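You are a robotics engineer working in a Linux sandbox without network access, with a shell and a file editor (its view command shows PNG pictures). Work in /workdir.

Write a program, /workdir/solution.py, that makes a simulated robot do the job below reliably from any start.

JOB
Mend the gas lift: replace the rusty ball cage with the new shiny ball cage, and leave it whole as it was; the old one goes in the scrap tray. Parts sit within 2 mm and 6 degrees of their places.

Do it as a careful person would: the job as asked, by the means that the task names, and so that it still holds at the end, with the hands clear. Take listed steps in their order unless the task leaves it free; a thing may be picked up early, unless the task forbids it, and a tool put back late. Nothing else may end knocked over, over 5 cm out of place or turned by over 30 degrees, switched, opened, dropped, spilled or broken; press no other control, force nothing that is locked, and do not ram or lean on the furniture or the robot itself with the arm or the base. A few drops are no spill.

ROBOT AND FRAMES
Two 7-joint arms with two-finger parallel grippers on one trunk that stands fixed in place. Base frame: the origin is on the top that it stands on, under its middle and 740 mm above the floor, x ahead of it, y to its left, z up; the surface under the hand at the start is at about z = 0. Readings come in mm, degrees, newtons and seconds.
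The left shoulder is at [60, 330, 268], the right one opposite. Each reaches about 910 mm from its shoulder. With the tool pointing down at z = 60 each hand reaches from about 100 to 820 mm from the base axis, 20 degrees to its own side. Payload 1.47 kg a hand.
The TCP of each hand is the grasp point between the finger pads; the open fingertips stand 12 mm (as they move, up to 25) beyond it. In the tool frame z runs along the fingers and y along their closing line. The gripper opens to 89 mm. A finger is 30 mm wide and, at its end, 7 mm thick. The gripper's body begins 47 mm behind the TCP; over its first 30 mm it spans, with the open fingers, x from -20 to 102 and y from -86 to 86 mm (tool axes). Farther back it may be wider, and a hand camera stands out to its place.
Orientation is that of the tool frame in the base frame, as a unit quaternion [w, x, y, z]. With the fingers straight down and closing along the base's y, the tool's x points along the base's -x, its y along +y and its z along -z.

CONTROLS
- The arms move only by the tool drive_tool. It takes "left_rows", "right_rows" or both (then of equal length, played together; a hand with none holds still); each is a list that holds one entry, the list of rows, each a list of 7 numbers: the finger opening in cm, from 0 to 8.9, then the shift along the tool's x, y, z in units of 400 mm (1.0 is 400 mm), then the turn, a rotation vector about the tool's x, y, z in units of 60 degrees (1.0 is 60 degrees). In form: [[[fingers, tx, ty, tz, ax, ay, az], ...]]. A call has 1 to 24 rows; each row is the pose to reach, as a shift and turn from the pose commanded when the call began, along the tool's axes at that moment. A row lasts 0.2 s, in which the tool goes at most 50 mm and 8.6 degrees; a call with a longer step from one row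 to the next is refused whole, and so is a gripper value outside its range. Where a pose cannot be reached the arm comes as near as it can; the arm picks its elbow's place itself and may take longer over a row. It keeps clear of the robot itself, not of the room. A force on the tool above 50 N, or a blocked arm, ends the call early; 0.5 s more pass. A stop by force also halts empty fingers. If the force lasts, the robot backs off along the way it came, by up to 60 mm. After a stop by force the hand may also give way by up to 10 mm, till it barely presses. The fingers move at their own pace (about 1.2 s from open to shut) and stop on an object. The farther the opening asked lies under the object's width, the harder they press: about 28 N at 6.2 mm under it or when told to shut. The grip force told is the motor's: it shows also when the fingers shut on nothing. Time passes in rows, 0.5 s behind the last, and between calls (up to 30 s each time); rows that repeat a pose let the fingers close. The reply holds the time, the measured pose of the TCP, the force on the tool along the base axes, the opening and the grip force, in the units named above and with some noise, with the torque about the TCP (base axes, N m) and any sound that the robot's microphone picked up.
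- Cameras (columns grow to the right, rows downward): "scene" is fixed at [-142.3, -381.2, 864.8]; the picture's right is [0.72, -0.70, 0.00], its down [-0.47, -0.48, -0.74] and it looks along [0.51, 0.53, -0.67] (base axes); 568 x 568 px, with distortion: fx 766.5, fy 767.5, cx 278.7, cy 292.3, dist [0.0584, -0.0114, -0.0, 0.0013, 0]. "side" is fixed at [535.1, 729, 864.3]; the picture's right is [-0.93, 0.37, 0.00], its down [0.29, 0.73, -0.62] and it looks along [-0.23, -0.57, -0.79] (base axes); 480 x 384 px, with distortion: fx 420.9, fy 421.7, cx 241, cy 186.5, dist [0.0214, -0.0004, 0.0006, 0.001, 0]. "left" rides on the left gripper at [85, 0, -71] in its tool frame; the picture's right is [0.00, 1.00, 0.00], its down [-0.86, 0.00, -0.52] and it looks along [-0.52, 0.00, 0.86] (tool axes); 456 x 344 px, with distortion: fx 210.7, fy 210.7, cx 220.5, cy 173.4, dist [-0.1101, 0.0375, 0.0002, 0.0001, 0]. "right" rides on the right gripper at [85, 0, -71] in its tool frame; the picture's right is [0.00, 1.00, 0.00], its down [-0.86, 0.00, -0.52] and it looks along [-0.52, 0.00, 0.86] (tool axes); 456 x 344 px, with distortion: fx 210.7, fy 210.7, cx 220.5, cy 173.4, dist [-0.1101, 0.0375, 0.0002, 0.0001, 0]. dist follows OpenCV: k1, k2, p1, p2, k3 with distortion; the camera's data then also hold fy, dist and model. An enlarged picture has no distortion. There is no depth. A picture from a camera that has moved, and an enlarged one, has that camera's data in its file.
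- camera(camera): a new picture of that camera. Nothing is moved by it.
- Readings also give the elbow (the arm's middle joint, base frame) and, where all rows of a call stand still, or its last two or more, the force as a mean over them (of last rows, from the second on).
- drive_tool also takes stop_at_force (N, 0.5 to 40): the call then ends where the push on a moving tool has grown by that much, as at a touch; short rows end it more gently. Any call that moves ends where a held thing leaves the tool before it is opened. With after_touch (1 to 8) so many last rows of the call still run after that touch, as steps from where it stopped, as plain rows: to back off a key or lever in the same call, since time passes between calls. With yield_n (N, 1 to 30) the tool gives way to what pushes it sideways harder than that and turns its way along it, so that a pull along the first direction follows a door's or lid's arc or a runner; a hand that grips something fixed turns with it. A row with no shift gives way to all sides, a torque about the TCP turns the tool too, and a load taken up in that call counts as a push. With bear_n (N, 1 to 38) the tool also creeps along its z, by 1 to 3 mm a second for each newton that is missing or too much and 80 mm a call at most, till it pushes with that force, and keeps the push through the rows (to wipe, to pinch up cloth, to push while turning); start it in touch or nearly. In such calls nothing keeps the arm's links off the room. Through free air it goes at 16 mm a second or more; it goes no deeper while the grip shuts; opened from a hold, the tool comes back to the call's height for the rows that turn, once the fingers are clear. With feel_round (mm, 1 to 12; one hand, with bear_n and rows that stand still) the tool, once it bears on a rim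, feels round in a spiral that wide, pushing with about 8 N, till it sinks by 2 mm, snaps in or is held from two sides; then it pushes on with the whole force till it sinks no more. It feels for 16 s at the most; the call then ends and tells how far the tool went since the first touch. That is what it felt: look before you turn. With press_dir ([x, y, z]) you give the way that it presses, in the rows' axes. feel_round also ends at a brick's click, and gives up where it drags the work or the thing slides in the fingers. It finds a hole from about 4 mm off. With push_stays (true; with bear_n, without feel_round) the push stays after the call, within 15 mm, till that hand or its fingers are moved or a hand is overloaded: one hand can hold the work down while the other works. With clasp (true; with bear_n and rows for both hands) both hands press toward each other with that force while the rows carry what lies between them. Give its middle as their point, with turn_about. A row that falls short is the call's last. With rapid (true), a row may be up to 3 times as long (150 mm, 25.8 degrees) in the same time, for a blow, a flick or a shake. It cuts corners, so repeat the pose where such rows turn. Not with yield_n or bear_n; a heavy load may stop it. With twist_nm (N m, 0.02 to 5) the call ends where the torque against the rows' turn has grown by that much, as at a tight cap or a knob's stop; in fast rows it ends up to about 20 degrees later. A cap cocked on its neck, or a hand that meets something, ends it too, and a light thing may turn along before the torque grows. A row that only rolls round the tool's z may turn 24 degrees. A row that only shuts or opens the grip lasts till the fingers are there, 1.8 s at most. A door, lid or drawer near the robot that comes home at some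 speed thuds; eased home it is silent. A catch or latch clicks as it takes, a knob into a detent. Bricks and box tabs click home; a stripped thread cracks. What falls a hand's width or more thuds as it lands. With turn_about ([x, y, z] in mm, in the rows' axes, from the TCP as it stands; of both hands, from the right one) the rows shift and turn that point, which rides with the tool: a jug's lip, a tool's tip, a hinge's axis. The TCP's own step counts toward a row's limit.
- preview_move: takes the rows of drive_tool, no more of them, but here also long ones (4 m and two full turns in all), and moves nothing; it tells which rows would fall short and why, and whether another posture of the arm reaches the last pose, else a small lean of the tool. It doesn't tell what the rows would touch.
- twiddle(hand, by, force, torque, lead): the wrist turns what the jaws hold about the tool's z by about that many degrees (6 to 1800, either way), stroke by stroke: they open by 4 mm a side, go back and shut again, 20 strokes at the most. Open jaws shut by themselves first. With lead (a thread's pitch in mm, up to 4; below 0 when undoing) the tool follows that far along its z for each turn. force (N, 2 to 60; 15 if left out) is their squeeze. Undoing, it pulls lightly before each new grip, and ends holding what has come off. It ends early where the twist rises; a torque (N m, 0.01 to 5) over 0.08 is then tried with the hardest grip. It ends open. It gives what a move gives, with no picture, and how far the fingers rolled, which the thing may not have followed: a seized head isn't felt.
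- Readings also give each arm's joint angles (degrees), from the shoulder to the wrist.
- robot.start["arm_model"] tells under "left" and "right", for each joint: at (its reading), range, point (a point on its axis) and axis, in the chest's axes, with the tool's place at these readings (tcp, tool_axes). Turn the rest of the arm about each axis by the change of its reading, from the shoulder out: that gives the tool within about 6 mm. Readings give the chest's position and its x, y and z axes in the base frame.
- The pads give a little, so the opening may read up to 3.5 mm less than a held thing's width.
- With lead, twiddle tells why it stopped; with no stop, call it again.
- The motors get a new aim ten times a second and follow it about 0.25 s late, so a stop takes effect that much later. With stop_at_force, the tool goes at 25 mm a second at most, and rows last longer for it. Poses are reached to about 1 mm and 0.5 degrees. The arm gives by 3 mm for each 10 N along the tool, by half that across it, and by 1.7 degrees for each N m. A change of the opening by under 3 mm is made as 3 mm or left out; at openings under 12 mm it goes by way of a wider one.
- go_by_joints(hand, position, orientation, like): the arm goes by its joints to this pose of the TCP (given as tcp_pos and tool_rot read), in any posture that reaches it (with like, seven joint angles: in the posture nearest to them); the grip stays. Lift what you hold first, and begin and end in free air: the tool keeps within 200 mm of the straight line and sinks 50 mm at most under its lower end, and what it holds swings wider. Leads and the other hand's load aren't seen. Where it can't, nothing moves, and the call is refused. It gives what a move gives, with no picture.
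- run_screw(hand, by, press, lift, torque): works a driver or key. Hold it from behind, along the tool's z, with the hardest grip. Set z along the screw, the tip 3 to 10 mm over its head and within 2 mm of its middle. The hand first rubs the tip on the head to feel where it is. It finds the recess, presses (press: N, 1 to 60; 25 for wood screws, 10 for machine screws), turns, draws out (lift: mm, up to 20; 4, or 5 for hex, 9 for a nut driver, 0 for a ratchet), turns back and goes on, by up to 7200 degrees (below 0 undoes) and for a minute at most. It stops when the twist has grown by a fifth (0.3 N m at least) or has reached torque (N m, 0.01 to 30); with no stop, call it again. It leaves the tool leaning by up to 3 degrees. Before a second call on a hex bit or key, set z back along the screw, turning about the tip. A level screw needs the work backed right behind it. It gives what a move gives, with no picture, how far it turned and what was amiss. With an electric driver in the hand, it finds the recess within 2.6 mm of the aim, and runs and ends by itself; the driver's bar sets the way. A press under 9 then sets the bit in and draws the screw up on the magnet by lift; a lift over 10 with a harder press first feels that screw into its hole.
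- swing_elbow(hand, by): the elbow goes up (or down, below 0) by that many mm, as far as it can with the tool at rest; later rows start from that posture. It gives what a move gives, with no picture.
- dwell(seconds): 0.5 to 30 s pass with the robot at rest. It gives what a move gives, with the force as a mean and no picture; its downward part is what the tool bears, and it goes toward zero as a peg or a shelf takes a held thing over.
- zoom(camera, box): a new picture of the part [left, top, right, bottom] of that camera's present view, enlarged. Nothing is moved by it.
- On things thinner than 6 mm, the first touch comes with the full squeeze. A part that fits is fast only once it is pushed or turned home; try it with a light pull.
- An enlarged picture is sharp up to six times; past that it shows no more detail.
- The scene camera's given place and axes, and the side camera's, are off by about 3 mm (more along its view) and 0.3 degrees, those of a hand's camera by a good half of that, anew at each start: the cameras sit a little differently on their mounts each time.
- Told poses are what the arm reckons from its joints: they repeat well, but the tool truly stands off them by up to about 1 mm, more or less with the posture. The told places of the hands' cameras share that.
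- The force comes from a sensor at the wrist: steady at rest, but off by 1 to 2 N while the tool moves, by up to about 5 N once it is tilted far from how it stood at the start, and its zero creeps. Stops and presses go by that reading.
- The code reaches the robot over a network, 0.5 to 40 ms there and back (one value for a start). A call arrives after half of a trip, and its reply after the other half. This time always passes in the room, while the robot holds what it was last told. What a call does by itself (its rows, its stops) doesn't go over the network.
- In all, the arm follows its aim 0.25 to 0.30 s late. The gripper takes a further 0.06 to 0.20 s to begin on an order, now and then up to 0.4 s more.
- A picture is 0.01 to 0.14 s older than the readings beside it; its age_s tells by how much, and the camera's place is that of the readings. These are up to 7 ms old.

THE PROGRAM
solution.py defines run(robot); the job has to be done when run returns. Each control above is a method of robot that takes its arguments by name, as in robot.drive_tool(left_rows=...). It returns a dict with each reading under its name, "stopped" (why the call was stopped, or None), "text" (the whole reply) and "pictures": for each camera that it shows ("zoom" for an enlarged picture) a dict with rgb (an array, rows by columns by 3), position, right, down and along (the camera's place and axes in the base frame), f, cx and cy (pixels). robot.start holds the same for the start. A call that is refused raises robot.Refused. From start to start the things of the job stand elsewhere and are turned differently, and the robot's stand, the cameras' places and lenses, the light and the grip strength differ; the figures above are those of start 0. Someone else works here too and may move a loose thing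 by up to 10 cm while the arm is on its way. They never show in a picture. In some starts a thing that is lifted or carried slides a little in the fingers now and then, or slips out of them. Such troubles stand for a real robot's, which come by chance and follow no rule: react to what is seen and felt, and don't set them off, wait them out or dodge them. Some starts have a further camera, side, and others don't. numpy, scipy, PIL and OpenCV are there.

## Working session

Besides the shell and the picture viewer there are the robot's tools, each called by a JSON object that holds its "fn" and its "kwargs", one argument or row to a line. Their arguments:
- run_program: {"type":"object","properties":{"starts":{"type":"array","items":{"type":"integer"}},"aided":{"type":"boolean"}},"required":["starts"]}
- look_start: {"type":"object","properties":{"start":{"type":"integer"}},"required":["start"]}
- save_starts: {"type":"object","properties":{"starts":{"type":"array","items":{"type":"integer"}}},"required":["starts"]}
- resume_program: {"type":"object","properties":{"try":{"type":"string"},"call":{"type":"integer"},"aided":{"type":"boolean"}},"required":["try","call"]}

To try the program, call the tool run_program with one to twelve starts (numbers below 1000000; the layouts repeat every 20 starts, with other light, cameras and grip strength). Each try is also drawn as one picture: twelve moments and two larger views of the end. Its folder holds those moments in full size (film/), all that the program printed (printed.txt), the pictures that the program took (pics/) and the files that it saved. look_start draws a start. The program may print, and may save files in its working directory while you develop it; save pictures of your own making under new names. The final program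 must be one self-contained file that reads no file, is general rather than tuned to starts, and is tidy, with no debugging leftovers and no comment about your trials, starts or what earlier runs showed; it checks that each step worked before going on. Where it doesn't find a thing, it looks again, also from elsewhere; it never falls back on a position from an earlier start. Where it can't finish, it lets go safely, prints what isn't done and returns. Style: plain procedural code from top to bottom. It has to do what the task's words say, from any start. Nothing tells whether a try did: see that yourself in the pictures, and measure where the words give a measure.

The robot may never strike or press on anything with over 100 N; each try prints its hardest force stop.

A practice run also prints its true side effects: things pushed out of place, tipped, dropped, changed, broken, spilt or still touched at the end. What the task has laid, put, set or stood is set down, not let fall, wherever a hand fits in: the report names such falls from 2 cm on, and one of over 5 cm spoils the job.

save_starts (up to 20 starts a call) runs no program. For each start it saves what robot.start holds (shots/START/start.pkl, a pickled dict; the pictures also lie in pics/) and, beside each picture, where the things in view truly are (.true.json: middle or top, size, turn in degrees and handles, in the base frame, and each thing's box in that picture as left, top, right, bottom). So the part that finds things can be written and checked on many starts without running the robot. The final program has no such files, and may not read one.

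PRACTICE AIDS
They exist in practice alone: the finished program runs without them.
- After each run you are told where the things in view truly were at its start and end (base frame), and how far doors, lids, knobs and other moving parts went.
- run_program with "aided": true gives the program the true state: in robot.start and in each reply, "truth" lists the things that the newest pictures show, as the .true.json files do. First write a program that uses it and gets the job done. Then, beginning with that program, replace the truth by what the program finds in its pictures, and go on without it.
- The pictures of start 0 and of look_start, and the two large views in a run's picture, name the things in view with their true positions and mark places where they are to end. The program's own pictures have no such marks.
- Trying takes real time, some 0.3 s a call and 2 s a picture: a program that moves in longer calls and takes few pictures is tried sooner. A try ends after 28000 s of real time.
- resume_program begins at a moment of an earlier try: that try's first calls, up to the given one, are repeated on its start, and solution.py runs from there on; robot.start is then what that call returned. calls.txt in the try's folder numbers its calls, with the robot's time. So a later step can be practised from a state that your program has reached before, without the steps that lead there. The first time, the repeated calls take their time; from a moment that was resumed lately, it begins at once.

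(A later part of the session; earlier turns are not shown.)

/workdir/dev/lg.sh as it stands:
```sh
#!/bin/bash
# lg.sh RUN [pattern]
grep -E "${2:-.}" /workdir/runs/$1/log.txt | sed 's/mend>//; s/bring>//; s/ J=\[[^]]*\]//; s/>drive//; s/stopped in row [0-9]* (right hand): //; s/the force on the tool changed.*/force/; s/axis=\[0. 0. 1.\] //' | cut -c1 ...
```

```bash
cd /workdir; dev/lg.sh 033_start92 'AGAIN|INJECT|FIT|surveys>survey$|STOP' 150 | awk '/AGAIN the rusty/{f=1} f' | grep -v "axis=" | head -60; dev/lg.sh 033_start92 'held thing' 150; dev/lg.sh 033_start87 'STOP' 250 | grep -v "STOP force$" | grep -v "held thing"; dev/lg.sh 033_start85 'AGAIN|INJECT|STOP|FIT.*race.*sharp=(0.[8-9]|1)' 170 | awk '/INJECT drop/{f=1} f' | head -42
```

```text
AGAIN the rusty cage slipped out of the fingers
#169   pic p034 attempt>locate>search>surveys>survey
   FIT p035 rusty cage guess=[396.   158.     4.44] got=[411.57 173.4  -10.55] sharp=0.24 col=0.00
   FIT p036 rusty cage guess=[456.   236.     4.44] got=[458.02 231.38  -8.63] sharp=0.26 col=0.00
   FIT p037 rusty cage guess=[  16.   -300.      4.44] got=[  35.12 -279.69   19.45] sharp=0.50 col=0.00
   FIT p038 rusty cage guess=[440.   -46.     4.44] got=[440.82 -42.74   4.69] sharp=0.99 col=1.00
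   FIT p039 rusty cage guess=[440.82 -42.74   4.69] got=[455.69 -47.56  12.76] sharp=0.16 col=0.00
#181   pic p040 attempt>locate>search>surveys>survey
   FIT p041 rusty cage guess=[440.   -46.     4.44] got=[441.27 -43.27   5.83] sharp=0.98 col=1.00
   FIT p042 rusty cage guess=[441.27 -43.27   5.83] got=[450.93 -65.09  -5.94] sharp=0.18 col=0.00
#190   pic p043 attempt>locate>search>surveys>survey
   FIT p044 rusty cage guess=[438.   -44.     4.44] got=[440.74 -42.88   6.7 ] sharp=0.99 col=1.00
   FIT p045 rusty cage guess=[440.74 -42.88   6.7 ] got=[451.96 -64.1   -4.07] sharp=0.18 col=0.00
#198   pic p046 attempt>locate>search>surveys>survey
   FIT p047 rusty cage guess=[354.   254.     4.44] got=[359.16 224.42  34.89] sharp=0.44 col=0.00
   FIT p048 rusty cage guess=[440.   -46.     4.44] got=[440.23 -44.39  11.27] sharp=0.99 col=1.00
   FIT p049 rusty cage guess=[440.23 -44.39  11.27] got=[452.12 -57.11 -16.59] sharp=0.11 col=0.00
#206   pic p050 attempt>locate>search>surveys>survey
   FIT p051 rusty cage guess=[438.   -44.     4.44] got=[441.06 -42.46   3.88] sharp=0.96 col=1.00
   FIT p052 rusty cage guess=[441.06 -42.46   3.88] got=[454.79 -44.35  26.78] sharp=0.14 col=0.00
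#213   pic p053 attempt>locate>search>surveys>survey
   FIT p054 rusty cage guess=[272.    98.     4.44] got=[273.13  78.52  35.17] sharp=0.44 col=0.48
   FIT p055 rusty cage guess=[266.   130.     4.44] got=[269.41  82.3   46.91] sharp=0.96 col=0.00
   FIT p056 rusty cage guess=[438.   -46.     4.44] got=[441.14 -42.49   4.14] sharp=0.96 col=1.00
   FIT p057 rusty cage guess=[441.14 -42.49   4.14] got=[432.01 -50.41  15.74] sharp=0.13 col=0.00
   FIT p058 rusty cage guess=[269.41  82.3   46.91] got=[254.37 101.4   43.12] sharp=0.36 col=0.04
#164 [173.8] attempt>scrap>fly>drive r p=[317.6, -86.4, 243.6] ypr=[-7.5  0.1  0.3] F=[0.5, -0.2, 0.2] g=0.0/19.0 STOP the held thing left the tool; t
#476 [532.3] attempt>mount>take>take>move_z>drive r p=[449.7, -44.0, 27.3] ypr=[-112.4    0.3   -0.1] F=[-0.1, -0.2, 0.2] g=0.0/22.5 STOP the force on the tool passed its limit at 50 N (the reading >> stops so far: 1, the hardest at 50 N
INJECT drop upper race [347.9  -0.2 241.5]
AGAIN the upper race slipped out of the fingers
   FIT p039 upper race guess=[314.   -20.     2.14] got=[315.13 -17.99  -0.08] sharp=0.99 col=1.00
   FIT p040 upper race guess=[315.13 -17.99  -0.08] got=[315.52 -19.41   2.07] sharp=1.00 col=1.00
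   FIT p041 upper race guess=[315.52 -19.41   2.07] got=[315.27 -19.41   2.04] sharp=0.91 col=0.99
#210 [230.2] attempt>mount>take>take>grip>drag_clear>lower>move_z>drive r p=[306.0, -27.0, 30.5] ypr=[-112.1   45.     0.4] F=[-0.3, -0.2, 0.7] g=0.0/21.9 STOP force
AGAIN the upper race lay in a tight place
   FIT p043 upper race guess=[286.09 -25.68   2.04] got=[297.96 -23.03   1.86] sharp=0.97 col=1.00
   FIT p044 upper race guess=[297.96 -23.03   1.86] got=[297.88 -23.13   1.96] sharp=0.93 col=1.00
#234 [258.6] attempt>mount>take>take>grip>drag_clear>lower>move_z>drive r p=[291.1, -24.0, 26.9] ypr=[-127.3    0.2   -0.4] F=[-0.3, 0.1, 0.8] g=0.0/22.1 STOP force
AGAIN the upper race lay in a tight place
   FIT p045 upper race guess=[269.16 -28.84   7.09] got=[278.14 -25.82   2.44] axis=[ 0.   -0.01  1.  ] sharp=0.98 col=1.00
   FIT p046 upper race guess=[278.13 -25.81   2.3 ] got=[278.36 -25.73   1.92] sharp=0.96 col=1.00
#251 [276.7] attempt>mount>take>take>grip>lower>move_z>drive r p=[278.2, -26.8, 42.3] ypr=[ 7.1  0.  -0.2] F=[-0.1, -0.8, 2.5] g=36.0/0.0 STOP force
#252 [277.8] attempt>mount>take>take>grip>lower>move_z>drive r p=[278.3, -25.6, 42.1] ypr=[ 7.2  0.  -0.2] F=[0.1, -0.7, 2.5] g=36.0/0.1 STOP force
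#257 [283.6] attempt>mount>take>take>grip>drag_clear>lower>move_z>drive r p=[278.5, -25.8, 26.8] ypr=[7.6 0.2 0.2] F=[0.0, -0.1, 0.6] g=0.0/21.9 STOP force
AGAIN the fingers met something above the upper race
   FIT p048 upper race guess=[249.47 -30.81   7.05] got=[268.1  -25.84   2.12] axis=[-0. -0.  1.] sharp=0.99 col=1.00
   FIT p049 upper race guess=[268.1  -25.84   2.11] got=[268.03 -25.93   2.17] sharp=0.97 col=1.00
#275 [300.9] attempt>mount>take>take>grip>lower>move_z>drive r p=[268.2, -26.1, 42.2] ypr=[-7.6 -0.2  0. ] F=[0.0, -0.2, 1.3] g=36.0/0.1 STOP force
#276 [301.9] attempt>mount>take>take>grip>lower>move_z>drive r p=[268.1, -25.5, 42.2] ypr=[-7.6 -0.2  0.1] F=[-0.5, 0.0, 2.4] g=36.0/0.4 STOP force
#281 [307.8] attempt>mount>take>take>grip>drag_clear>lower>move_z>drive r p=[268.0, -26.6, 27.0] ypr=[-7.6  0.1 -0.4] F=[0.1, 0.3, 0.4] g=0.0/22.3 STOP force
AGAIN the fingers met something above the upper race
   FIT p051 upper race guess=[238.25 -30.44   2.17] got=[253.16 -26.09   1.93] sharp=0.99 col=1.00
   FIT p052 upper race guess=[253.16 -26.09   1.93] got=[252.98 -26.48   1.89] sharp=0.96 col=1.00
#299 [322.9] attempt>mount>take>take>grip>lower>move_z>drive r p=[252.5, -26.4, 42.5] ypr=[-7.6 -0.2 -0.1] F=[0.3, 0.2, 0.7] g=36.0/0.4 STOP force
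#300 [323.9] attempt>mount>take>take>grip>lower>move_z>drive r p=[252.3, -26.5, 42.5] ypr=[-7.6 -0.2 -0.1] F=[0.1, -0.1, 0.7] g=36.0/0.1 STOP force
#305 [329.6] attempt>mount>take>take>grip>drag_clear>lower>move_z>drive r p=[253.0, -27.1, 26.9] ypr=[-7.5  0.2  0.2] F=[-0.1, 0.1, 0.0] g=0.0/22.8 STOP force
AGAIN the fingers met something above the upper race
   FIT p054 upper race guess=[223.06 -29.04   1.89] got=[241.33 -25.17   2.04] sharp=0.99 col=1.00
   FIT p055 upper race guess=[241.33 -25.17   2.04] got=[241.51 -25.13   2.24] sharp=0.98 col=1.00
#324 [346.7] attempt>mount>take>take>grip>lower>move_z>drive r p=[241.5, -23.9, 24.5] ypr=[-7.6 -0.1 -0.2] F=[0.1, -0.2, 0.6] g=36.0/0.1 STOP force
#327 [350.0] attempt>mount>take>take>move_z>drive r p=[241.7, -24.4, 27.2] ypr=[-7.3 -0.  -0.1] F=[0.4, -0.1, 0.1] g=0.0/23.1 STOP force
AGAIN the upper race slipped out of the fingers
   FIT p064 upper race guess=[244.   -12.     2.14] got=[243.34 -15.07  -5.38] sharp=0.99 col=1.00
   FIT p065 upper race guess=[243.34 -15.07  -5.38] got=[244.51 -13.75   1.84] sharp=0.99 col=1.00
   FIT p066 upper race guess=[244.51 -13.75   1.84] got=[244.35 -13.69   2.34] sharp=0.98 col=0.98
#355 [379.9] attempt>mount>take>take>grip>lower>move_z>drive r p=[244.2, -13.8, 24.8] ypr=[-7.7 -0.  -0.1] F=[0.2, -0.3, 0.5] g=36.0/0.1 STOP force
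   FIT p067 upper race guess=[244.35 -14.13  25.14] got=[245.05 -14.14  24.24] axis=[-0.01  0.    1.  ] sharp=0.92 col=0.99
#420 [459.1] attempt>mount>thread>slide_on>lower>move_z>drive r p=[373.9, 0.2, 201.2] ypr=[-7.5  0.   0.1] F=[0.6, 0.1, 0.2] g=19.7/27.9 STOP force
```

```bash
cd /workdir; ls; wc -l src/*.py; cat dev/build.sh
```

```text
__pycache__
dev
pics
runs
shots
solution.py
src
start0
  272 src/10_core.py
  381 src/20_see.py
  512 src/30_job.py
 1165 total
#!/bin/bash
cd /workdir
if [ "$1" = final ]; then cat src/*.py | grep -v '# DEV' > solution.py
else cat src/*.py $1 dev/hooks.py > solution.py; fi
python -m py_compile solution.py && wc -l solution.py
```

```bash
cd /workdir; cat src/10_core.py
```

```text
"""Mend the gas lift: swap the rusty ball cage for the shiny one.

The right hand takes off the cap, the tube (the end washer rides on it) and the upper
race, lays the rusty cage in the scrap tray, threads on the shiny cage and builds the
lift up again. Every part is measured with the hand camera before it is gripped, in the
fingers, and after it is set down. Lengths are in mm, angles in degrees.
"""
from types import SimpleNamespace

import cv2
import numpy as np
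from numpy.linalg import norm
from scipy import ndimage, optimize
from scipy.spatial.transform import Rotation

UP = np.array([0.0, 0.0, 1.0])
SHOULDER = np.array([60.0, -330.0])
LEFT_REST = [400, 480, 430]
GRIPPER_ROW = 300       # below this row the hand camera shows the gripper's body

# The map of the table: the size of a cell and the place of every cell.
CELL = 2.0
GRID = np.stack(np.meshgrid(np.arange(0, 800, CELL), np.arange(-660, 520, CELL), indexing="ij"), axis=-1)

# Ranges of hue, saturation and value.
COLOURS = {
    "green": [(68, 190), (0.07, 0.45), (0.15, 1)],
    "red": [(-20, 11), (0.42, 1), (0.15, 1)],
    "orange": [(12, 28), (0.45, 1), (0.4, 1)],
    "rust": [(8, 30), (0.22, 0.7), (0.1, 0.62)],
    "wood": [(24, 48), (0.28, 1), (0.3, 1)],
    "brass": [(34, 62), (0.45, 1), (0.25, 1)],
    "pale": [(-60, 300), (0, 0.2), (0.38, 1)],
    "dark": [(-60, 300), (0, 0.55), (0, 0.38)],
    "glare": [(-60, 300), (0, 0.5), (0.8, 1)],
}


def round_part(name, radius, height, colour, face, seat, depth, edges):
    """Describe a part. Its place is the middle of its top, its axis points out of the top.

    face: the radii between which the top shows its colour; seat: the height of the top
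    over the top of the mounted tube; depth: how far the fingertips reach below the top;
    edges: the circles that it shows, as radius, distance below the top and half the arc.
    """
    return SimpleNamespace(name=name, radius=radius, height=height, colour=colour, face=face,
                           seat=seat, depth=depth, edges=edges)


CAGE_EDGES = [(11.8, 0, 180), (4.47, 0, 180), (11.8, 3.75, 65)]
RACE_EDGES = [(13.03, 0, 180), (4.47, 0, 180), (13.03, 2.6, 65)]
CAP = round_part("cap", 10, 18, "red", (5, 8), 22.2, 16,
                 [(8.5, 0, 180), (10, 1.5, 180), (10, 18, 180), (4.3, 16.5, 180)])
WASHER = round_part("end washer", 17, 3, "pale", (11, 16), 3, 5, [(17, 0, 180), (4.47, 0, 180), (17, 3, 65)])
TUBE = round_part("tube", 25, 125, "dark", (20, 24), 0, 30, [(25, 0, 180), (25, 125, 180)])
RACE = round_part("upper race", 13, 2.5, "pale", (6, 12), -4, 6.3, RACE_EDGES)
RUSTY = round_part("rusty cage", 11.8, 4.9, "rust", (5.5, 11), -7.6, 8, CAGE_EDGES)
SHINY = round_part("shiny cage", 11.8, 4.9, "brass", (10.6, 11.4), -7.6, 8, CAGE_EDGES)
LOWER_RACE = round_part("lower race", 13, 2.5, "pale", (6, 12), -12.5, 6.3, RACE_EDGES)
CAP.mouth, TUBE.mouth = (2, 7.5), (9, 18.5)       # radii within and on the rim of the open end
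PARTS = (CAP, WASHER, TUBE, RACE, RUSTY, SHINY, LOWER_RACE)
HEAD = round_part("top of the lift", 25, 6, "pale", (12, 16), 3, 0,
                  [(17, 0, 120), (17, 3, 65), (25, 3, 140), (10, -17.7, 180)])
ROD_TIP = 19.3          # over the top of the mounted tube
LIFT_HEIGHT = 169.8     # the top of the mounted tube over the table
SPARE_HEIGHT = 27.0     # the top of the new cage on its peg

st = SimpleNamespace()


class Failed(Exception):
    """The job cannot go on."""


    """The step that is under way has to be made anew."""


# ---------------------------------------------------------------- moving the hand

def turn(axis, degrees):
    return Rotation.from_euler(axis, degrees, degrees=True).as_matrix()


def down(yaw, pitch=0.0):
    """The tool pointing down; a pitch turns the camera toward looking straight down."""
    return turn("z", yaw) @ turn("y", pitch) @ np.diag([-1.0, 1.0, -1.0])


def yaw_of(rot):
    return np.degrees(np.arctan2(-rot[0, 1], rot[1, 1]))


def bearing(point):
    """The direction of a point from the right shoulder; the wrist turns up to about this yaw."""
    x, y = np.asarray(point[:2]) - SHOULDER
    return np.degrees(np.arctan2(y, x))


def fingertip(opening):
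    """How far the fingertips stand beyond the TCP."""
    return np.interp(opening, [0, 10, 24, 34, 44, 50, 60, 70, 89],
                     [24.5, 25.1, 25.3, 24.9, 24, 23.1, 21.2, 18.9, 12.6])


def tool_pose():
    w, x, y, z = st.reading["right_tool_rot"]
    return np.array(st.reading["right_tcp_pos"]), Rotation.from_quat([x, y, z, w]).as_matrix()


def go_by_joints(hand, point, rot, like):
    x, y, z, w = Rotation.from_matrix(rot).as_quat().tolist()
    st.reading = st.robot.go_by_joints(hand=hand, position=point, orientation=[w, x, y, z], like=like)
    st.aim, st.rot = tool_pose()


def row_to(point, rot):
    """The shift and turn from the commanded pose to another, in a row's units."""
    shift = st.rot.T @ (point - st.aim)
    spin = Rotation.from_matrix(st.rot.T @ rot).as_rotvec(degrees=True)
    return np.r_[shift / 400, spin / 60]


def reachable(point, rot):
    rows = [[st.opening / 10, *row_to(p, rot).tolist()] for p in (np.r_[point[:2], max(point[2], 200)], point)]
    return "every row is in reach" in st.robot.preview_move(right_rows=[rows])["text"]


def holds(part):
    gap = st.reading["right_finger_gap"]
    return -4 < gap - 2 * part.radius < 1 and st.reading["right_gripper_force"] > 8


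def drive(steps, **how):
    """Play rows of shifts and turns; True if they were cut short."""
    rows = [[st.opening / 10, *map(float, step)] for step in steps]
    st.reading = st.robot.drive_tool(right_rows=[rows], **how)
    st.heard += st.reading["text"].partition("heard")[2]
    cut_short = bool(st.reading["stopped"]) or "out of reach" in st.reading["text"]
    if cut_short or "bear_n" in how:
        st.aim, st.rot = tool_pose()
    else:
        st.aim = st.aim + st.rot @ steps[-1][:3] * 400
        st.rot = st.rot @ Rotation.from_rotvec(steps[-1][3:] * 60, degrees=True).as_matrix()
    if st.held and not holds(st.held):
        raise Again(f"the {st.held.name} slipped out of the fingers")
    return cut_short


def move(point, rot=None, step=30.0, **how):
    """Go to a pose on a straight line; True if something stopped the hand."""
    rot = st.rot if rot is None else rot
    while True:
        row = row_to(point, rot)
        count = int(max(norm(row[:3]) * 400 / step, norm(row[3:]) * 60 / 8)) + 1
        if drive([row * min(1, (i + 1) / count) for i in range(min(count + 1, 24))], **how):
            return True
        if count < 24:
            return False


def move_z(z, **how):
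    return move(np.r_[st.aim[:2], z], **how)


def trim(point, tolerance):
    """Take out what the arm falls short of a point by."""
    for _ in range(2):
        short = point - tool_pose()[0]
        short *= np.abs(short) > tolerance
        if short.any():
            move(st.aim + 0.7 * short)


def lower(z, force=3.0, soft=6.0):
    """Go down to a height, the last stretch slowly; True if the hand met something."""
    for _ in range(2):
        if st.aim[2] < z + soft + 2 or not move_z(z + soft, step=5, stop_at_force=force + 2):
            return move_z(z, step=1.2, stop_at_force=force)
    return True


def set_fingers(opening):
    st.opening = opening
    drive([np.zeros(6)])


# ---------------------------------------------------------------- keeping clear

def hand_points(opening):
    """Points on the underside of the gripper, the camera and the wrist, in the tool frame."""
    half, tip = opening / 2, fingertip(opening)
    points = [(x, side * (half + out), z) for x in (-15, -5, 5, 15) for side in (-1, 1)
              for out, z in ((0, tip), (8, tip), (16, tip - 14), (30, tip - 32), (44, -47))]
    points += [(x, y, -47) for x in (-20, 0, 20, 40) for y in range(-60, 61, 15)]
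    points += [(x, y, -47) for x in range(50, 103, 13) for y in (-20, 0, 20)]
    points += [(x, y, z) for x in (-65, -40, 0, 40) for y in (-45, -22, 0, 22, 45) for z in (-90, -125, -160)]
    points += [(x, y, z) for x in range(-64, 65, 32) for y in range(-64, 65, 32) for z in (-200, -240, -280)]
    return np.array(points, float)


def body_points(part, place, axis):
    """Points all over a part."""
    rim = part.radius * radials(np.array([0.3, 0.7, 0.1]), axis, np.arange(0, 360, 30))
    along = np.linspace(0, part.height, int(part.height / 10) + 2)[:, None, None] * axis
    return (place + np.vstack([rim, np.zeros(3)]) - along).reshape(-1, 3)


def cell_of(points):
    index = np.rint((np.asarray(points)[..., :2] - GRID[0, 0]) / CELL).astype(int)
    return tuple(np.clip(index[..., k], 0, GRID.shape[k] - 1) for k in range(2))


def heights(without=()):
    """The height of whatever stands on each cell of the table."""
    height = st.fixed.copy()
    if st.tray:
        inside = tray_margin(GRID)
        height[inside > -2] = 27
        height[inside > 6] = 4
    for part in PARTS:
        if part.place is not None and part not in without:
            points = body_points(part, part.place, part.axis)
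            under = np.zeros(height.shape, np.uint8)
            cv2.fillConvexPoly(under, cv2.convexHull(np.column_stack(cell_of(points)[::-1]).astype(np.int32)), 1)
            height = np.maximum(height, under * points[:, 2].max())
    return height


def overlaps(height, points):
    """How deep each point lies in what stands on the table."""
    return height[cell_of(points)] - points[:, 2]


def carried_points():
    """The hand with what it holds, in the tool frame."""
    points = hand_points(max(st.opening, st.reading["right_finger_gap"]))
    return np.vstack([points, body_points(st.held, st.hang, st.hang_axis)]) if st.held else points


def fly(point, rot):
    """Go to a pose over everything that stands in between."""
    if abs(yaw_of(rot) - yaw_of(st.rot)) > 150:
        fly(np.r_[(st.aim + point)[:2] / 2, max(st.aim[2], 250)], down((yaw_of(rot) + yaw_of(st.rot)) / 2))
    legs = [(point, rot)]
    if norm(point[:2] - st.aim[:2]) > 8 or norm(row_to(point, rot)[3:]) > 0.1:
        height, points = ndimage.maximum_filter(heights(), 9), carried_points()
        spin = Rotation.from_matrix(st.rot.T @ rot).as_rotvec()
        cruise = 0
        for share in np.linspace(0, 1, 60):
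            between = st.rot @ Rotation.from_rotvec(share * spin).as_matrix()
            ground = (st.aim + share * (point - st.aim)) * (1, 1, 0)
            cruise = max(cruise, overlaps(height, ground + points @ between.T).max() + (25 if st.held else 8))
        if cruise > 470:
            raise Again("the way is barred")
        if point[2] < cruise:
            legs.insert(0, (np.r_[point[:2], cruise], rot))
        if st.aim[2] < cruise:
            legs.insert(0, (np.r_[st.aim[:2], cruise], st.rot))
    for leg in legs:
        move(*leg)
        if norm(tool_pose()[0] - leg[0]) > 6:
            raise Again("the hand was held up on its way")


def best_pose(poses, opening, height):
    """Of poses in order of preference, the first within reach where the hand has room."""
    points = hand_points(opening)
    height = ndimage.maximum_filter(np.where(height > 5, height, -10.0), 3)
    free = [(point, rot) for point, rot in poses
            if -179 < yaw_of(rot) < bearing(point) - 8 and overlaps(height, point + points @ rot.T).max() < 3]
    return next((pose for pose in free[:60] if reachable(*pose)), None)
```

```bash
cd /workdir; cat src/20_see.py
```

```text
# ---------------------------------------------------------------- seeing

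def project(pic, points):
    seen = (points - pic["position"]) @ np.array([pic["right"], pic["down"], pic["along"]]).T
    xy = seen[..., :2] / np.maximum(seen[..., 2:], 1)
    if "dist" in pic:
        r2 = (xy ** 2).sum(-1, keepdims=True)
        xy = xy * (1 + pic["dist"][0] * r2 + pic["dist"][1] * r2 ** 2)
    return xy * pic["f"] + [pic["cx"], pic["cy"]]


def sample(image, pixels):
    pixels = np.clip(pixels, -1e4, 1e4).astype(np.float32)
    return cv2.remap(image, pixels, None, cv2.INTER_LINEAR)


def look(point=None, width=0.0):
    """A picture of the hand camera: all of its view, or a patch so wide round a point."""
    tcp, rot = tool_pose()
    if point is None:
        pic = st.robot.camera(camera="right")["pictures"]["right"]
    else:
        view = dict(st.lens, position=tcp + rot @ st.lens["position"])
        view.update({axis: rot @ st.lens[axis] for axis in ("right", "down", "along")})
        size = np.array(view["rgb"].shape[1::-1])
        half = size / 2 * np.clip(width * view["f"] / norm(point - view["position"]) / size[1], 1 / 6, 1)
        middle = np.clip(project(view, point), half, size - half)
        box = np.rint(np.r_[middle - half, middle + half]).astype(int).tolist()
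        pic = st.robot.zoom(camera="right", box=box)["pictures"]["zoom"]
    return dict(pic, position=pic["position"] + rot @ st.bias)


def shows(pic, points, colour):
    """Which points of a 2-D array of points have a colour in a picture."""
    rgb = sample(pic["rgb"], project(pic, points)).astype(np.float32) / 255
    balanced = np.where(rgb > 0.96, 1, np.minimum(rgb * st.balance, 1))
    hsv = cv2.cvtColor(balanced.astype(np.float32), cv2.COLOR_RGB2HSV)
    hsv[..., 0] = (hsv[..., 0] + 60) % 360 - 60

    def inside(name):
        low, high = np.transpose(COLOURS[name])
        return ((hsv >= low) & (hsv <= high)).all(-1) & rgb.any(-1)

    if colour == "pale":
        return inside("pale") & ~inside("green") | inside("glare") & (hsv[..., 2] > 0.95)
    return inside("brass") | inside("glare") if colour == "brass" else inside(colour)


def changes(pic, before, points):
    """How much each point has changed, from 0 to 1, since an earlier picture from the same place."""
    now, then = (sample(one["rgb"], project(one, points)).astype(np.float32) for one in (pic, before))
    seen = ndimage.binary_erosion(now.any(-1) & then.any(-1), iterations=3)
    now *= np.median((then[seen] + 1) / (now[seen] + 1), axis=0)
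    near = np.ones((5, 5), np.uint8)
    beyond = np.maximum(now - cv2.dilate(then, near), cv2.erode(then, near) - now).max(-1)
    return np.clip((beyond - 5) / 20, 0, 1) * seen


def level(z):
    return np.dstack([GRID, np.full(GRID.shape[:2], float(z))])


def ring_share(mask, inner, outer):
    """For every cell, the share of a mask in a ring around it."""
    span = np.arange(-np.ceil(outer / CELL), np.ceil(outer / CELL) + 1) * CELL
    distance = np.hypot(span[:, None], span)
    ring = ((distance >= inner) & (distance <= outer)).astype(np.float32)
    return cv2.filter2D(mask.astype(np.float32), -1, ring / ring.sum(), borderType=cv2.BORDER_CONSTANT)


def peaks(score, least, z, apart=25):
    """The places where a score over the table peaks, best first."""
    found, score = [], score.copy()
    while score.max() > least and len(found) < 6:
        xy = GRID[np.unravel_index(score.argmax(), score.shape)]
        found.append(np.r_[xy, z])
        score[norm(GRID - xy, axis=-1) < apart] = 0
    return found


def radials(view, axis, degrees):
    """Directions square to an axis, counted from the side that faces the camera."""
    near = view - axis * (view @ axis)
    near = near / norm(near)
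    angle = np.radians(degrees)[:, None]
    return np.cos(angle) * near + np.sin(angle) * np.cross(axis, near)


def outline(part, view, axis):
    """Points on the edges that a part shows, with the direction of the edge at each."""
    points, tangents = [], []
    for radius, below, arc in part.edges:
        end_shows = view @ axis > 0 if below <= part.height / 2 else view @ axis < -part.height
        if not end_shows:
            arc = 65 * (radius > part.radius - 1)
        out = radials(view, axis, np.linspace(-arc, arc, arc // 3, endpoint=False))
        points.append(radius * out - below * axis)
        tangents.append(np.cross(axis, out))
    aside = norm(np.cross(view, axis))
    if part.height > 10 and aside > 2 * part.radius:
        flank = np.degrees(np.arccos(part.radius / aside))
        for out in radials(view, axis, np.array([-flank, flank])):
            points.append(part.radius * out - np.outer(np.linspace(0.2, 0.9, 15), part.height * axis))
            tangents.append(np.tile(axis, (15, 1)))
    return np.vstack(points), np.vstack(tangents)


def gradients(pic, blur):
    root = np.sqrt(pic["rgb"].astype(np.float32) + 10)
    gx, gy = (blur * ndimage.gaussian_filter(root, (blur, blur, 0), order) for order in ((0, 1, 0), (1, 0, 0)))
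    return np.dstack([(gx * gx).sum(2), (gx * gy).sum(2), (gy * gy).sum(2)])


def contrast(pic, field, part, places, axis):
    """The contrast across and along each outline point, for a part at each of the places."""
    middle = places.mean(0)
    points, tangents = outline(part, pic["position"] - middle, axis)
    u, v = (project(pic, middle + points + 0.1 * tangents) - project(pic, middle + points)).T
    xx, xy, yy = np.moveaxis(sample(field, project(pic, places[:, None] + points)), -1, 0)
    across = np.maximum(xx * v * v - 2 * xy * u * v + yy * u * u, 0) / (u * u + v * v + 1e-12)
    return np.sqrt(across), np.sqrt(np.maximum(xx + yy - across, 0))


def span_of(part, axis):
    """How much of a part's length has to be looked at: none while it stands upright."""
    return part.height * (axis[2] < 0.9)


def fit(pic, part, guess, reach, axes=(UP,), rises=(0,), tilts=(), level_known=False):
    """Lay a part's outline on the edges in a picture and tell how well it matches.

    The part is sought up to reach beside the guess, turned about its middle to each of
    the axes and brought nearer the camera by each of the rises in height. Then its place
    is refined, and its turn about the directions in tilts.
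    """
    view = pic["position"] - guess
    pixel = norm(view) / pic["f"]
    stride = max(0.4, 2 * pixel, reach / 20)
    span = np.arange(-reach, reach + stride / 2, stride)
    beside = np.array([(x, y, 0) for x in span for y in span])
    field = gradients(pic, max(2, 0.7 * stride / pixel))
    best = -1
    for trial in axes:
        for rise in rises:
            places = guess + beside + view * rise / view[2] + (trial - axes[0]) * part.height / 2
            scores = np.sqrt(contrast(pic, field, part, places, trial)[0]).mean(1)
            if scores.max() > best:
                best, start, start_axis = scores.max(), places[scores.argmax()], trial

    def pose(p):
        spin = sum((angle * about for angle, about in zip(p[3:], tilts)), np.zeros(3))
        axis = Rotation.from_rotvec(spin / max(part.radius / 2, part.height / 2)).apply(start_axis)
        return start + (p[0], p[1], 0) + (0 if level_known else 3 * p[2] * view / norm(view)), axis

    def misfit(p):
        place, axis = pose(p)
        return -np.sqrt(contrast(pic, field, part, place[None], axis)[0]).mean()

    p = np.zeros(3 + len(tilts))
    for blur in (max(2, 0.5 * stride / pixel), 1.2):
        field = gradients(pic, blur)
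        simplex = np.vstack([p, p + 0.3 * np.eye(len(p))])
        p = optimize.minimize(misfit, p, method="Nelder-Mead", bounds=[(-6, 6)] * len(p),
                              options=dict(initial_simplex=simplex, xatol=0.02, fatol=1e-4, maxfev=300)).x
    place, axis = pose(p)
    across, along = contrast(pic, field, part, place[None], axis)
    grain = np.sqrt(np.median(field[..., 0] + field[..., 2]))
    sharp = np.sum((across > 2 * along) & (across > 2 * grain)) / max(np.count_nonzero(across), 0.6 * across.size)
    face = np.linspace(*part.face, 3)[:, None, None] * radials(view, axis, np.arange(0, 360, 6))
    coloured = shows(pic, face + place - axis * span_of(part, axis) / 4, part.colour).mean()
    note(pic, part, guess, place, axis, sharp, coloured)  # DEV
    edge_on = part.height < 10 and view @ axis < 0.4 * norm(view)
    return SimpleNamespace(place=place, axis=axis, sharp=sharp * (not edge_on),
                           good=sharp > 0.58 and coloured > 0.35 and not edge_on)


def right_way_round(pic, part, found):
    """Turn a fit end for end if the end that faces the camera says so: the open end is dark within."""
    middle = found.place - found.axis * part.height / 2
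    view = pic["position"] - middle
    toward = found.axis * np.sign(view @ found.axis)
    rings = np.array(part.mouth)[:, None, None] * radials(view, toward, np.arange(0, 360, 10))
    inner, outer = np.median(sample(pic["rgb"], project(pic, middle + toward * part.height / 2 + rings)).sum(-1), 1)
    log('   mouth', part.name, inner, outer, round(inner / (outer + 1), 2), 'seen', round(view @ toward / norm(view), 2))  # DEV
    found.axis = -toward if inner < 0.8 * outer else toward
    found.place = middle + found.axis * part.height / 2


def recognise(pic, part, ground, reach, rises):
    """Fit a part, resting near a point, in the postures that it can have; the best match."""
    level_ways = radials(np.eye(3)[0], UP, np.arange(0, 360, 6 if part is TUBE else 15))
    postures = [([UP], part.height / 2, [])]
    if part.height < 10:
        view = (pic["position"] - ground) / norm(pic["position"] - ground)
        leaning = [way * np.sin(lean) + UP * np.cos(lean) for lean in (0.45, 0.9, 1.35) for way in level_ways[::2]]
        postures.append(([axis for axis in leaning if axis @ view > 0.5], part.radius / 2, np.eye(3)[:2]))
    else:
        postures += [(level_ways, part.radius, [UP])] + [([-UP], part.height / 2, [])] * (part is CAP)
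    fits = []
    for axes, z, tilts in postures:
        fits.append(fit(pic, part, ground + z * UP + axes[0] * part.height / 2, reach, axes, rises, tilts))
        if on_rod(ground) or (fits[-1].good and fits[-1].sharp > 0.85):
            break
    found = max(fits, key=lambda one: one.sharp + one.good + 0.05 * (one is fits[0]))
    if not on_rod(ground) and (part is CAP or part is TUBE and span_of(part, found.axis)):
        right_way_round(pic, part, found)
    return found


# ---------------------------------------------------------------- the lie of the table

def survey(point):
    """A picture straight down on the table from above a point; None if that is out of reach."""
    rot = down(min(0, bearing(point) - 25), 25)
    st.opening = 0 if st.held else 89
    if not reachable(point, rot):
        return None
    fly(point, rot)
    pic = look()
    return dict(pic, rgb=pic["rgb"][:GRIPPER_ROW])


def surveys():
    """The first pictures of the table, each with a new one from the same place."""
    for point, before in st.views:
        pic = survey(point)
        if pic:
            yield pic, before


def white_balance(pic):
    """Gains that give the table its own colour in this light."""
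    pixels = pic["rgb"][:190, 100:380].reshape(-1, 3) + 1.0
    greenness = pixels[:, 1] / pixels[:, [0, 2]].max(1)
    table = np.median(pixels[greenness > np.percentile(greenness, 50)], axis=0)
    log('   balance', table)  # DEV
    return np.array([0.92, 1, 0.86]) * table[1] / table


def find_tray(pic):
    """The tray's middle and the turn of its long side, if the picture shows all of it."""
    labels, count = ndimage.label(ndimage.binary_opening(shows(pic, level(22), "orange"), iterations=2))
    if count:
        cells = GRID[labels == 1 + np.bincount(labels[labels > 0] - 1).argmax()]
        middle, size, angle = cv2.minAreaRect(cells.astype(np.float32))
        log('   tray', np.round(middle), np.round(size), round(angle))  # DEV
        if np.allclose(sorted(size), (110, 140), atol=18):
            return SimpleNamespace(middle=np.array(middle), yaw=angle + 90 * (size[0] < size[1]))
    return None


def tray_margin(points):
    """How far inside the tray's outer edge the points lie."""
    local = (points[..., :2] - st.tray.middle) @ turn("z", st.tray.yaw)[:2, :2]
    return np.min((70, 55) - np.abs(local), axis=-1)


def find_lift(pic):
    """The top of the tube, known by the red cap on the white washer on the black tube."""
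    top = LIFT_HEIGHT + HEAD.seat
    score = (ring_share(shows(pic, level(top + 15), "red"), 0, 8)
             * ring_share(shows(pic, level(top), "pale"), 11, 16)
             * ring_share(~shows(pic, level(top), "pale"), 19, 24))
    log('   lift score', score.max())  # DEV
    for guess in peaks(score, 0.08, top)[:3]:
        found = fit(look(guess, 90), HEAD, guess, 12, level_known=True)
        if found.good:
            return found.place - HEAD.seat * UP
    return None


def find_spare(pic):
    """Where the new cage should be: over the middle of its small wooden block."""
    wood = ndimage.binary_closing(shows(pic, level(12), "wood"), iterations=6)
    score = ring_share(wood, 0, 27) - 3 * ring_share(wood, 42, 52)
    log('   block score', score.max(), peaks(score, 0.5, SPARE_HEIGHT))  # DEV
    return next(iter(peaks(score, 0.5, SPARE_HEIGHT)), None)


def map_leaflet(bare):
    """The heights of the leaflet: behind the lift it rises from a straight foot, 420 long."""
    span = np.arange(-250, 251, CELL)
    around = np.stack(np.meshgrid(span, span, indexing="ij"), axis=-1)
    behind = (GRID[..., 0] > st.lift[0] + 50) & (np.abs(GRID[..., 1] - st.lift[1]) < 250)
    best, height = 0.5, np.zeros(bare.shape)
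    for yaw in range(-30, 31, 2):
        back, left = np.moveaxis(around @ turn("z", yaw)[:2, :2], -1, 0)
        under = (np.abs(back - 20) < 20) & (np.abs(left) < 210)
        before = (np.abs(back + 10) < 10) & (np.abs(left) < 210)
        beside = (np.abs(back - 20) < 20) & (np.abs(left + 225) < 15)
        kernel = before / before.sum() / 2 + beside / beside.sum() / 2 - under / under.sum()
        score = cv2.filter2D(bare.astype(float), -1, kernel, borderType=cv2.BORDER_REPLICATE) * behind
        if score.max() > best:
            best, foot = score.max(), GRID[np.unravel_index(score.argmax(), score.shape)]
            back, left = np.moveaxis((GRID - foot) @ turn("z", yaw)[:2, :2], -1, 0)
            height = np.clip(2.1 * (back + 6), 0, 275) * (np.abs(left) < 220)
    log('   leaflet', best)  # DEV
    return height


def map_table(views):
    """The heights of what stays put: bare table, low things, the leaflet, the lift, the wall."""
    bare = np.any([shows(pic, level(0), "green") for pic in views], axis=0)
    bare = ndimage.binary_closing(ndimage.binary_opening(bare), iterations=2) | (tray_margin(GRID) > -12)
    height = np.maximum(np.where(bare, 0.0, 34.0), map_leaflet(bare))
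    if SHINY.place is not None:
        from_block = norm(GRID - SHINY.place[:2], axis=-1)
        height[~bare & (from_block < 48)] = 14
        height[from_block < 8] = 38
    from_lift = norm(GRID - st.lift[:2], axis=-1)
    height[from_lift < 42] = 46
    height[from_lift < 28] = LIFT_HEIGHT + CAP.seat
    height[GRID[..., 0] > st.far] = 1000
    return height


def explore():
    """Find the lift, the new cage and the tray, and map the table."""
    st.views, st.lift, st.tray, SHINY.place = [], None, None, None
    for x, y in ((300, -100), (300, 130), (390, 40), (450, -130), (480, -320), (330, -380)):
        point = np.array([min(x, st.far - 200), y, 370.0])
        pic = survey(point)
        if not pic:
            continue
        if not st.views:
            st.balance = white_balance(pic)
        st.views.append((point, pic))
        table_rows = shows(pic, level(0), "green").sum(1) * CELL > 100
        st.far = max(st.far, GRID[table_rows, 0, 0].max(initial=0))
        st.lift = find_lift(pic) if st.lift is None else st.lift
        SHINY.place = find_spare(pic) if SHINY.place is None else SHINY.place
        st.tray = st.tray or find_tray(pic)
    if st.lift is None or not st.tray:
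        raise Again("the lift or the scrap tray was not found")
    st.fixed = map_table([pic for _, pic in st.views])
    log('   far', st.far); dump('map', st.fixed)  # DEV


def seat(part):
    return st.lift + part.seat * UP


def on_rod(place):
    return norm(place[:2] - st.lift[:2]) < 8


def working_yaw():
    """The hand's yaw for all work on the rod: it must get there with room to spare."""
    if norm(st.lift[:2] - SHOULDER * (1, -1)) < 230:
        go_by_joints("left", LEFT_REST, down(60), [58, -38, -50, 99, -29, 106, -114])
    ends = [st.lift + (-8, 12, -10), st.lift + (-8, 12, 175)]
    for yaw in yaws_near(-7.5):
        if -179 < yaw < bearing(st.lift) - 15 and all(reachable(end, down(yaw)) for end in ends):
            return yaw
    raise Failed("the lift is out of reach")


def measure_lift():
    """Get the lift's axis from close by, and its height by a touch on the tube's top.

    The touch also tells how far the hand camera is off along the tool.
    """
    st.yaw = working_yaw()
    set_fingers(40)
    fly(seat(HEAD) + 65 * UP, down(st.yaw))
    found = fit(look(seat(HEAD), 70), HEAD, seat(HEAD), 8)
    if not found.good:
        raise Again("the top of the lift does not look as it should")
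    head = found.place
    move(head + 35 * UP)
    if not lower(head[2] - HEAD.seat + fingertip(40) - 9, soft=16):
        raise Again("the fingers did not meet the top of the tube")
    st.lift = np.r_[head[:2], tool_pose()[0][2] - fingertip(40)]
    st.bias[2] = head[2] - seat(HEAD)[2]
    st.table = st.lift[2] - LIFT_HEIGHT
    log('   CAL', st.lift, st.bias)  # DEV
    move_z(st.aim[2] + 40)
    for part in (CAP, TUBE, RACE, RUSTY, LOWER_RACE):
        part.place = seat(part)
```

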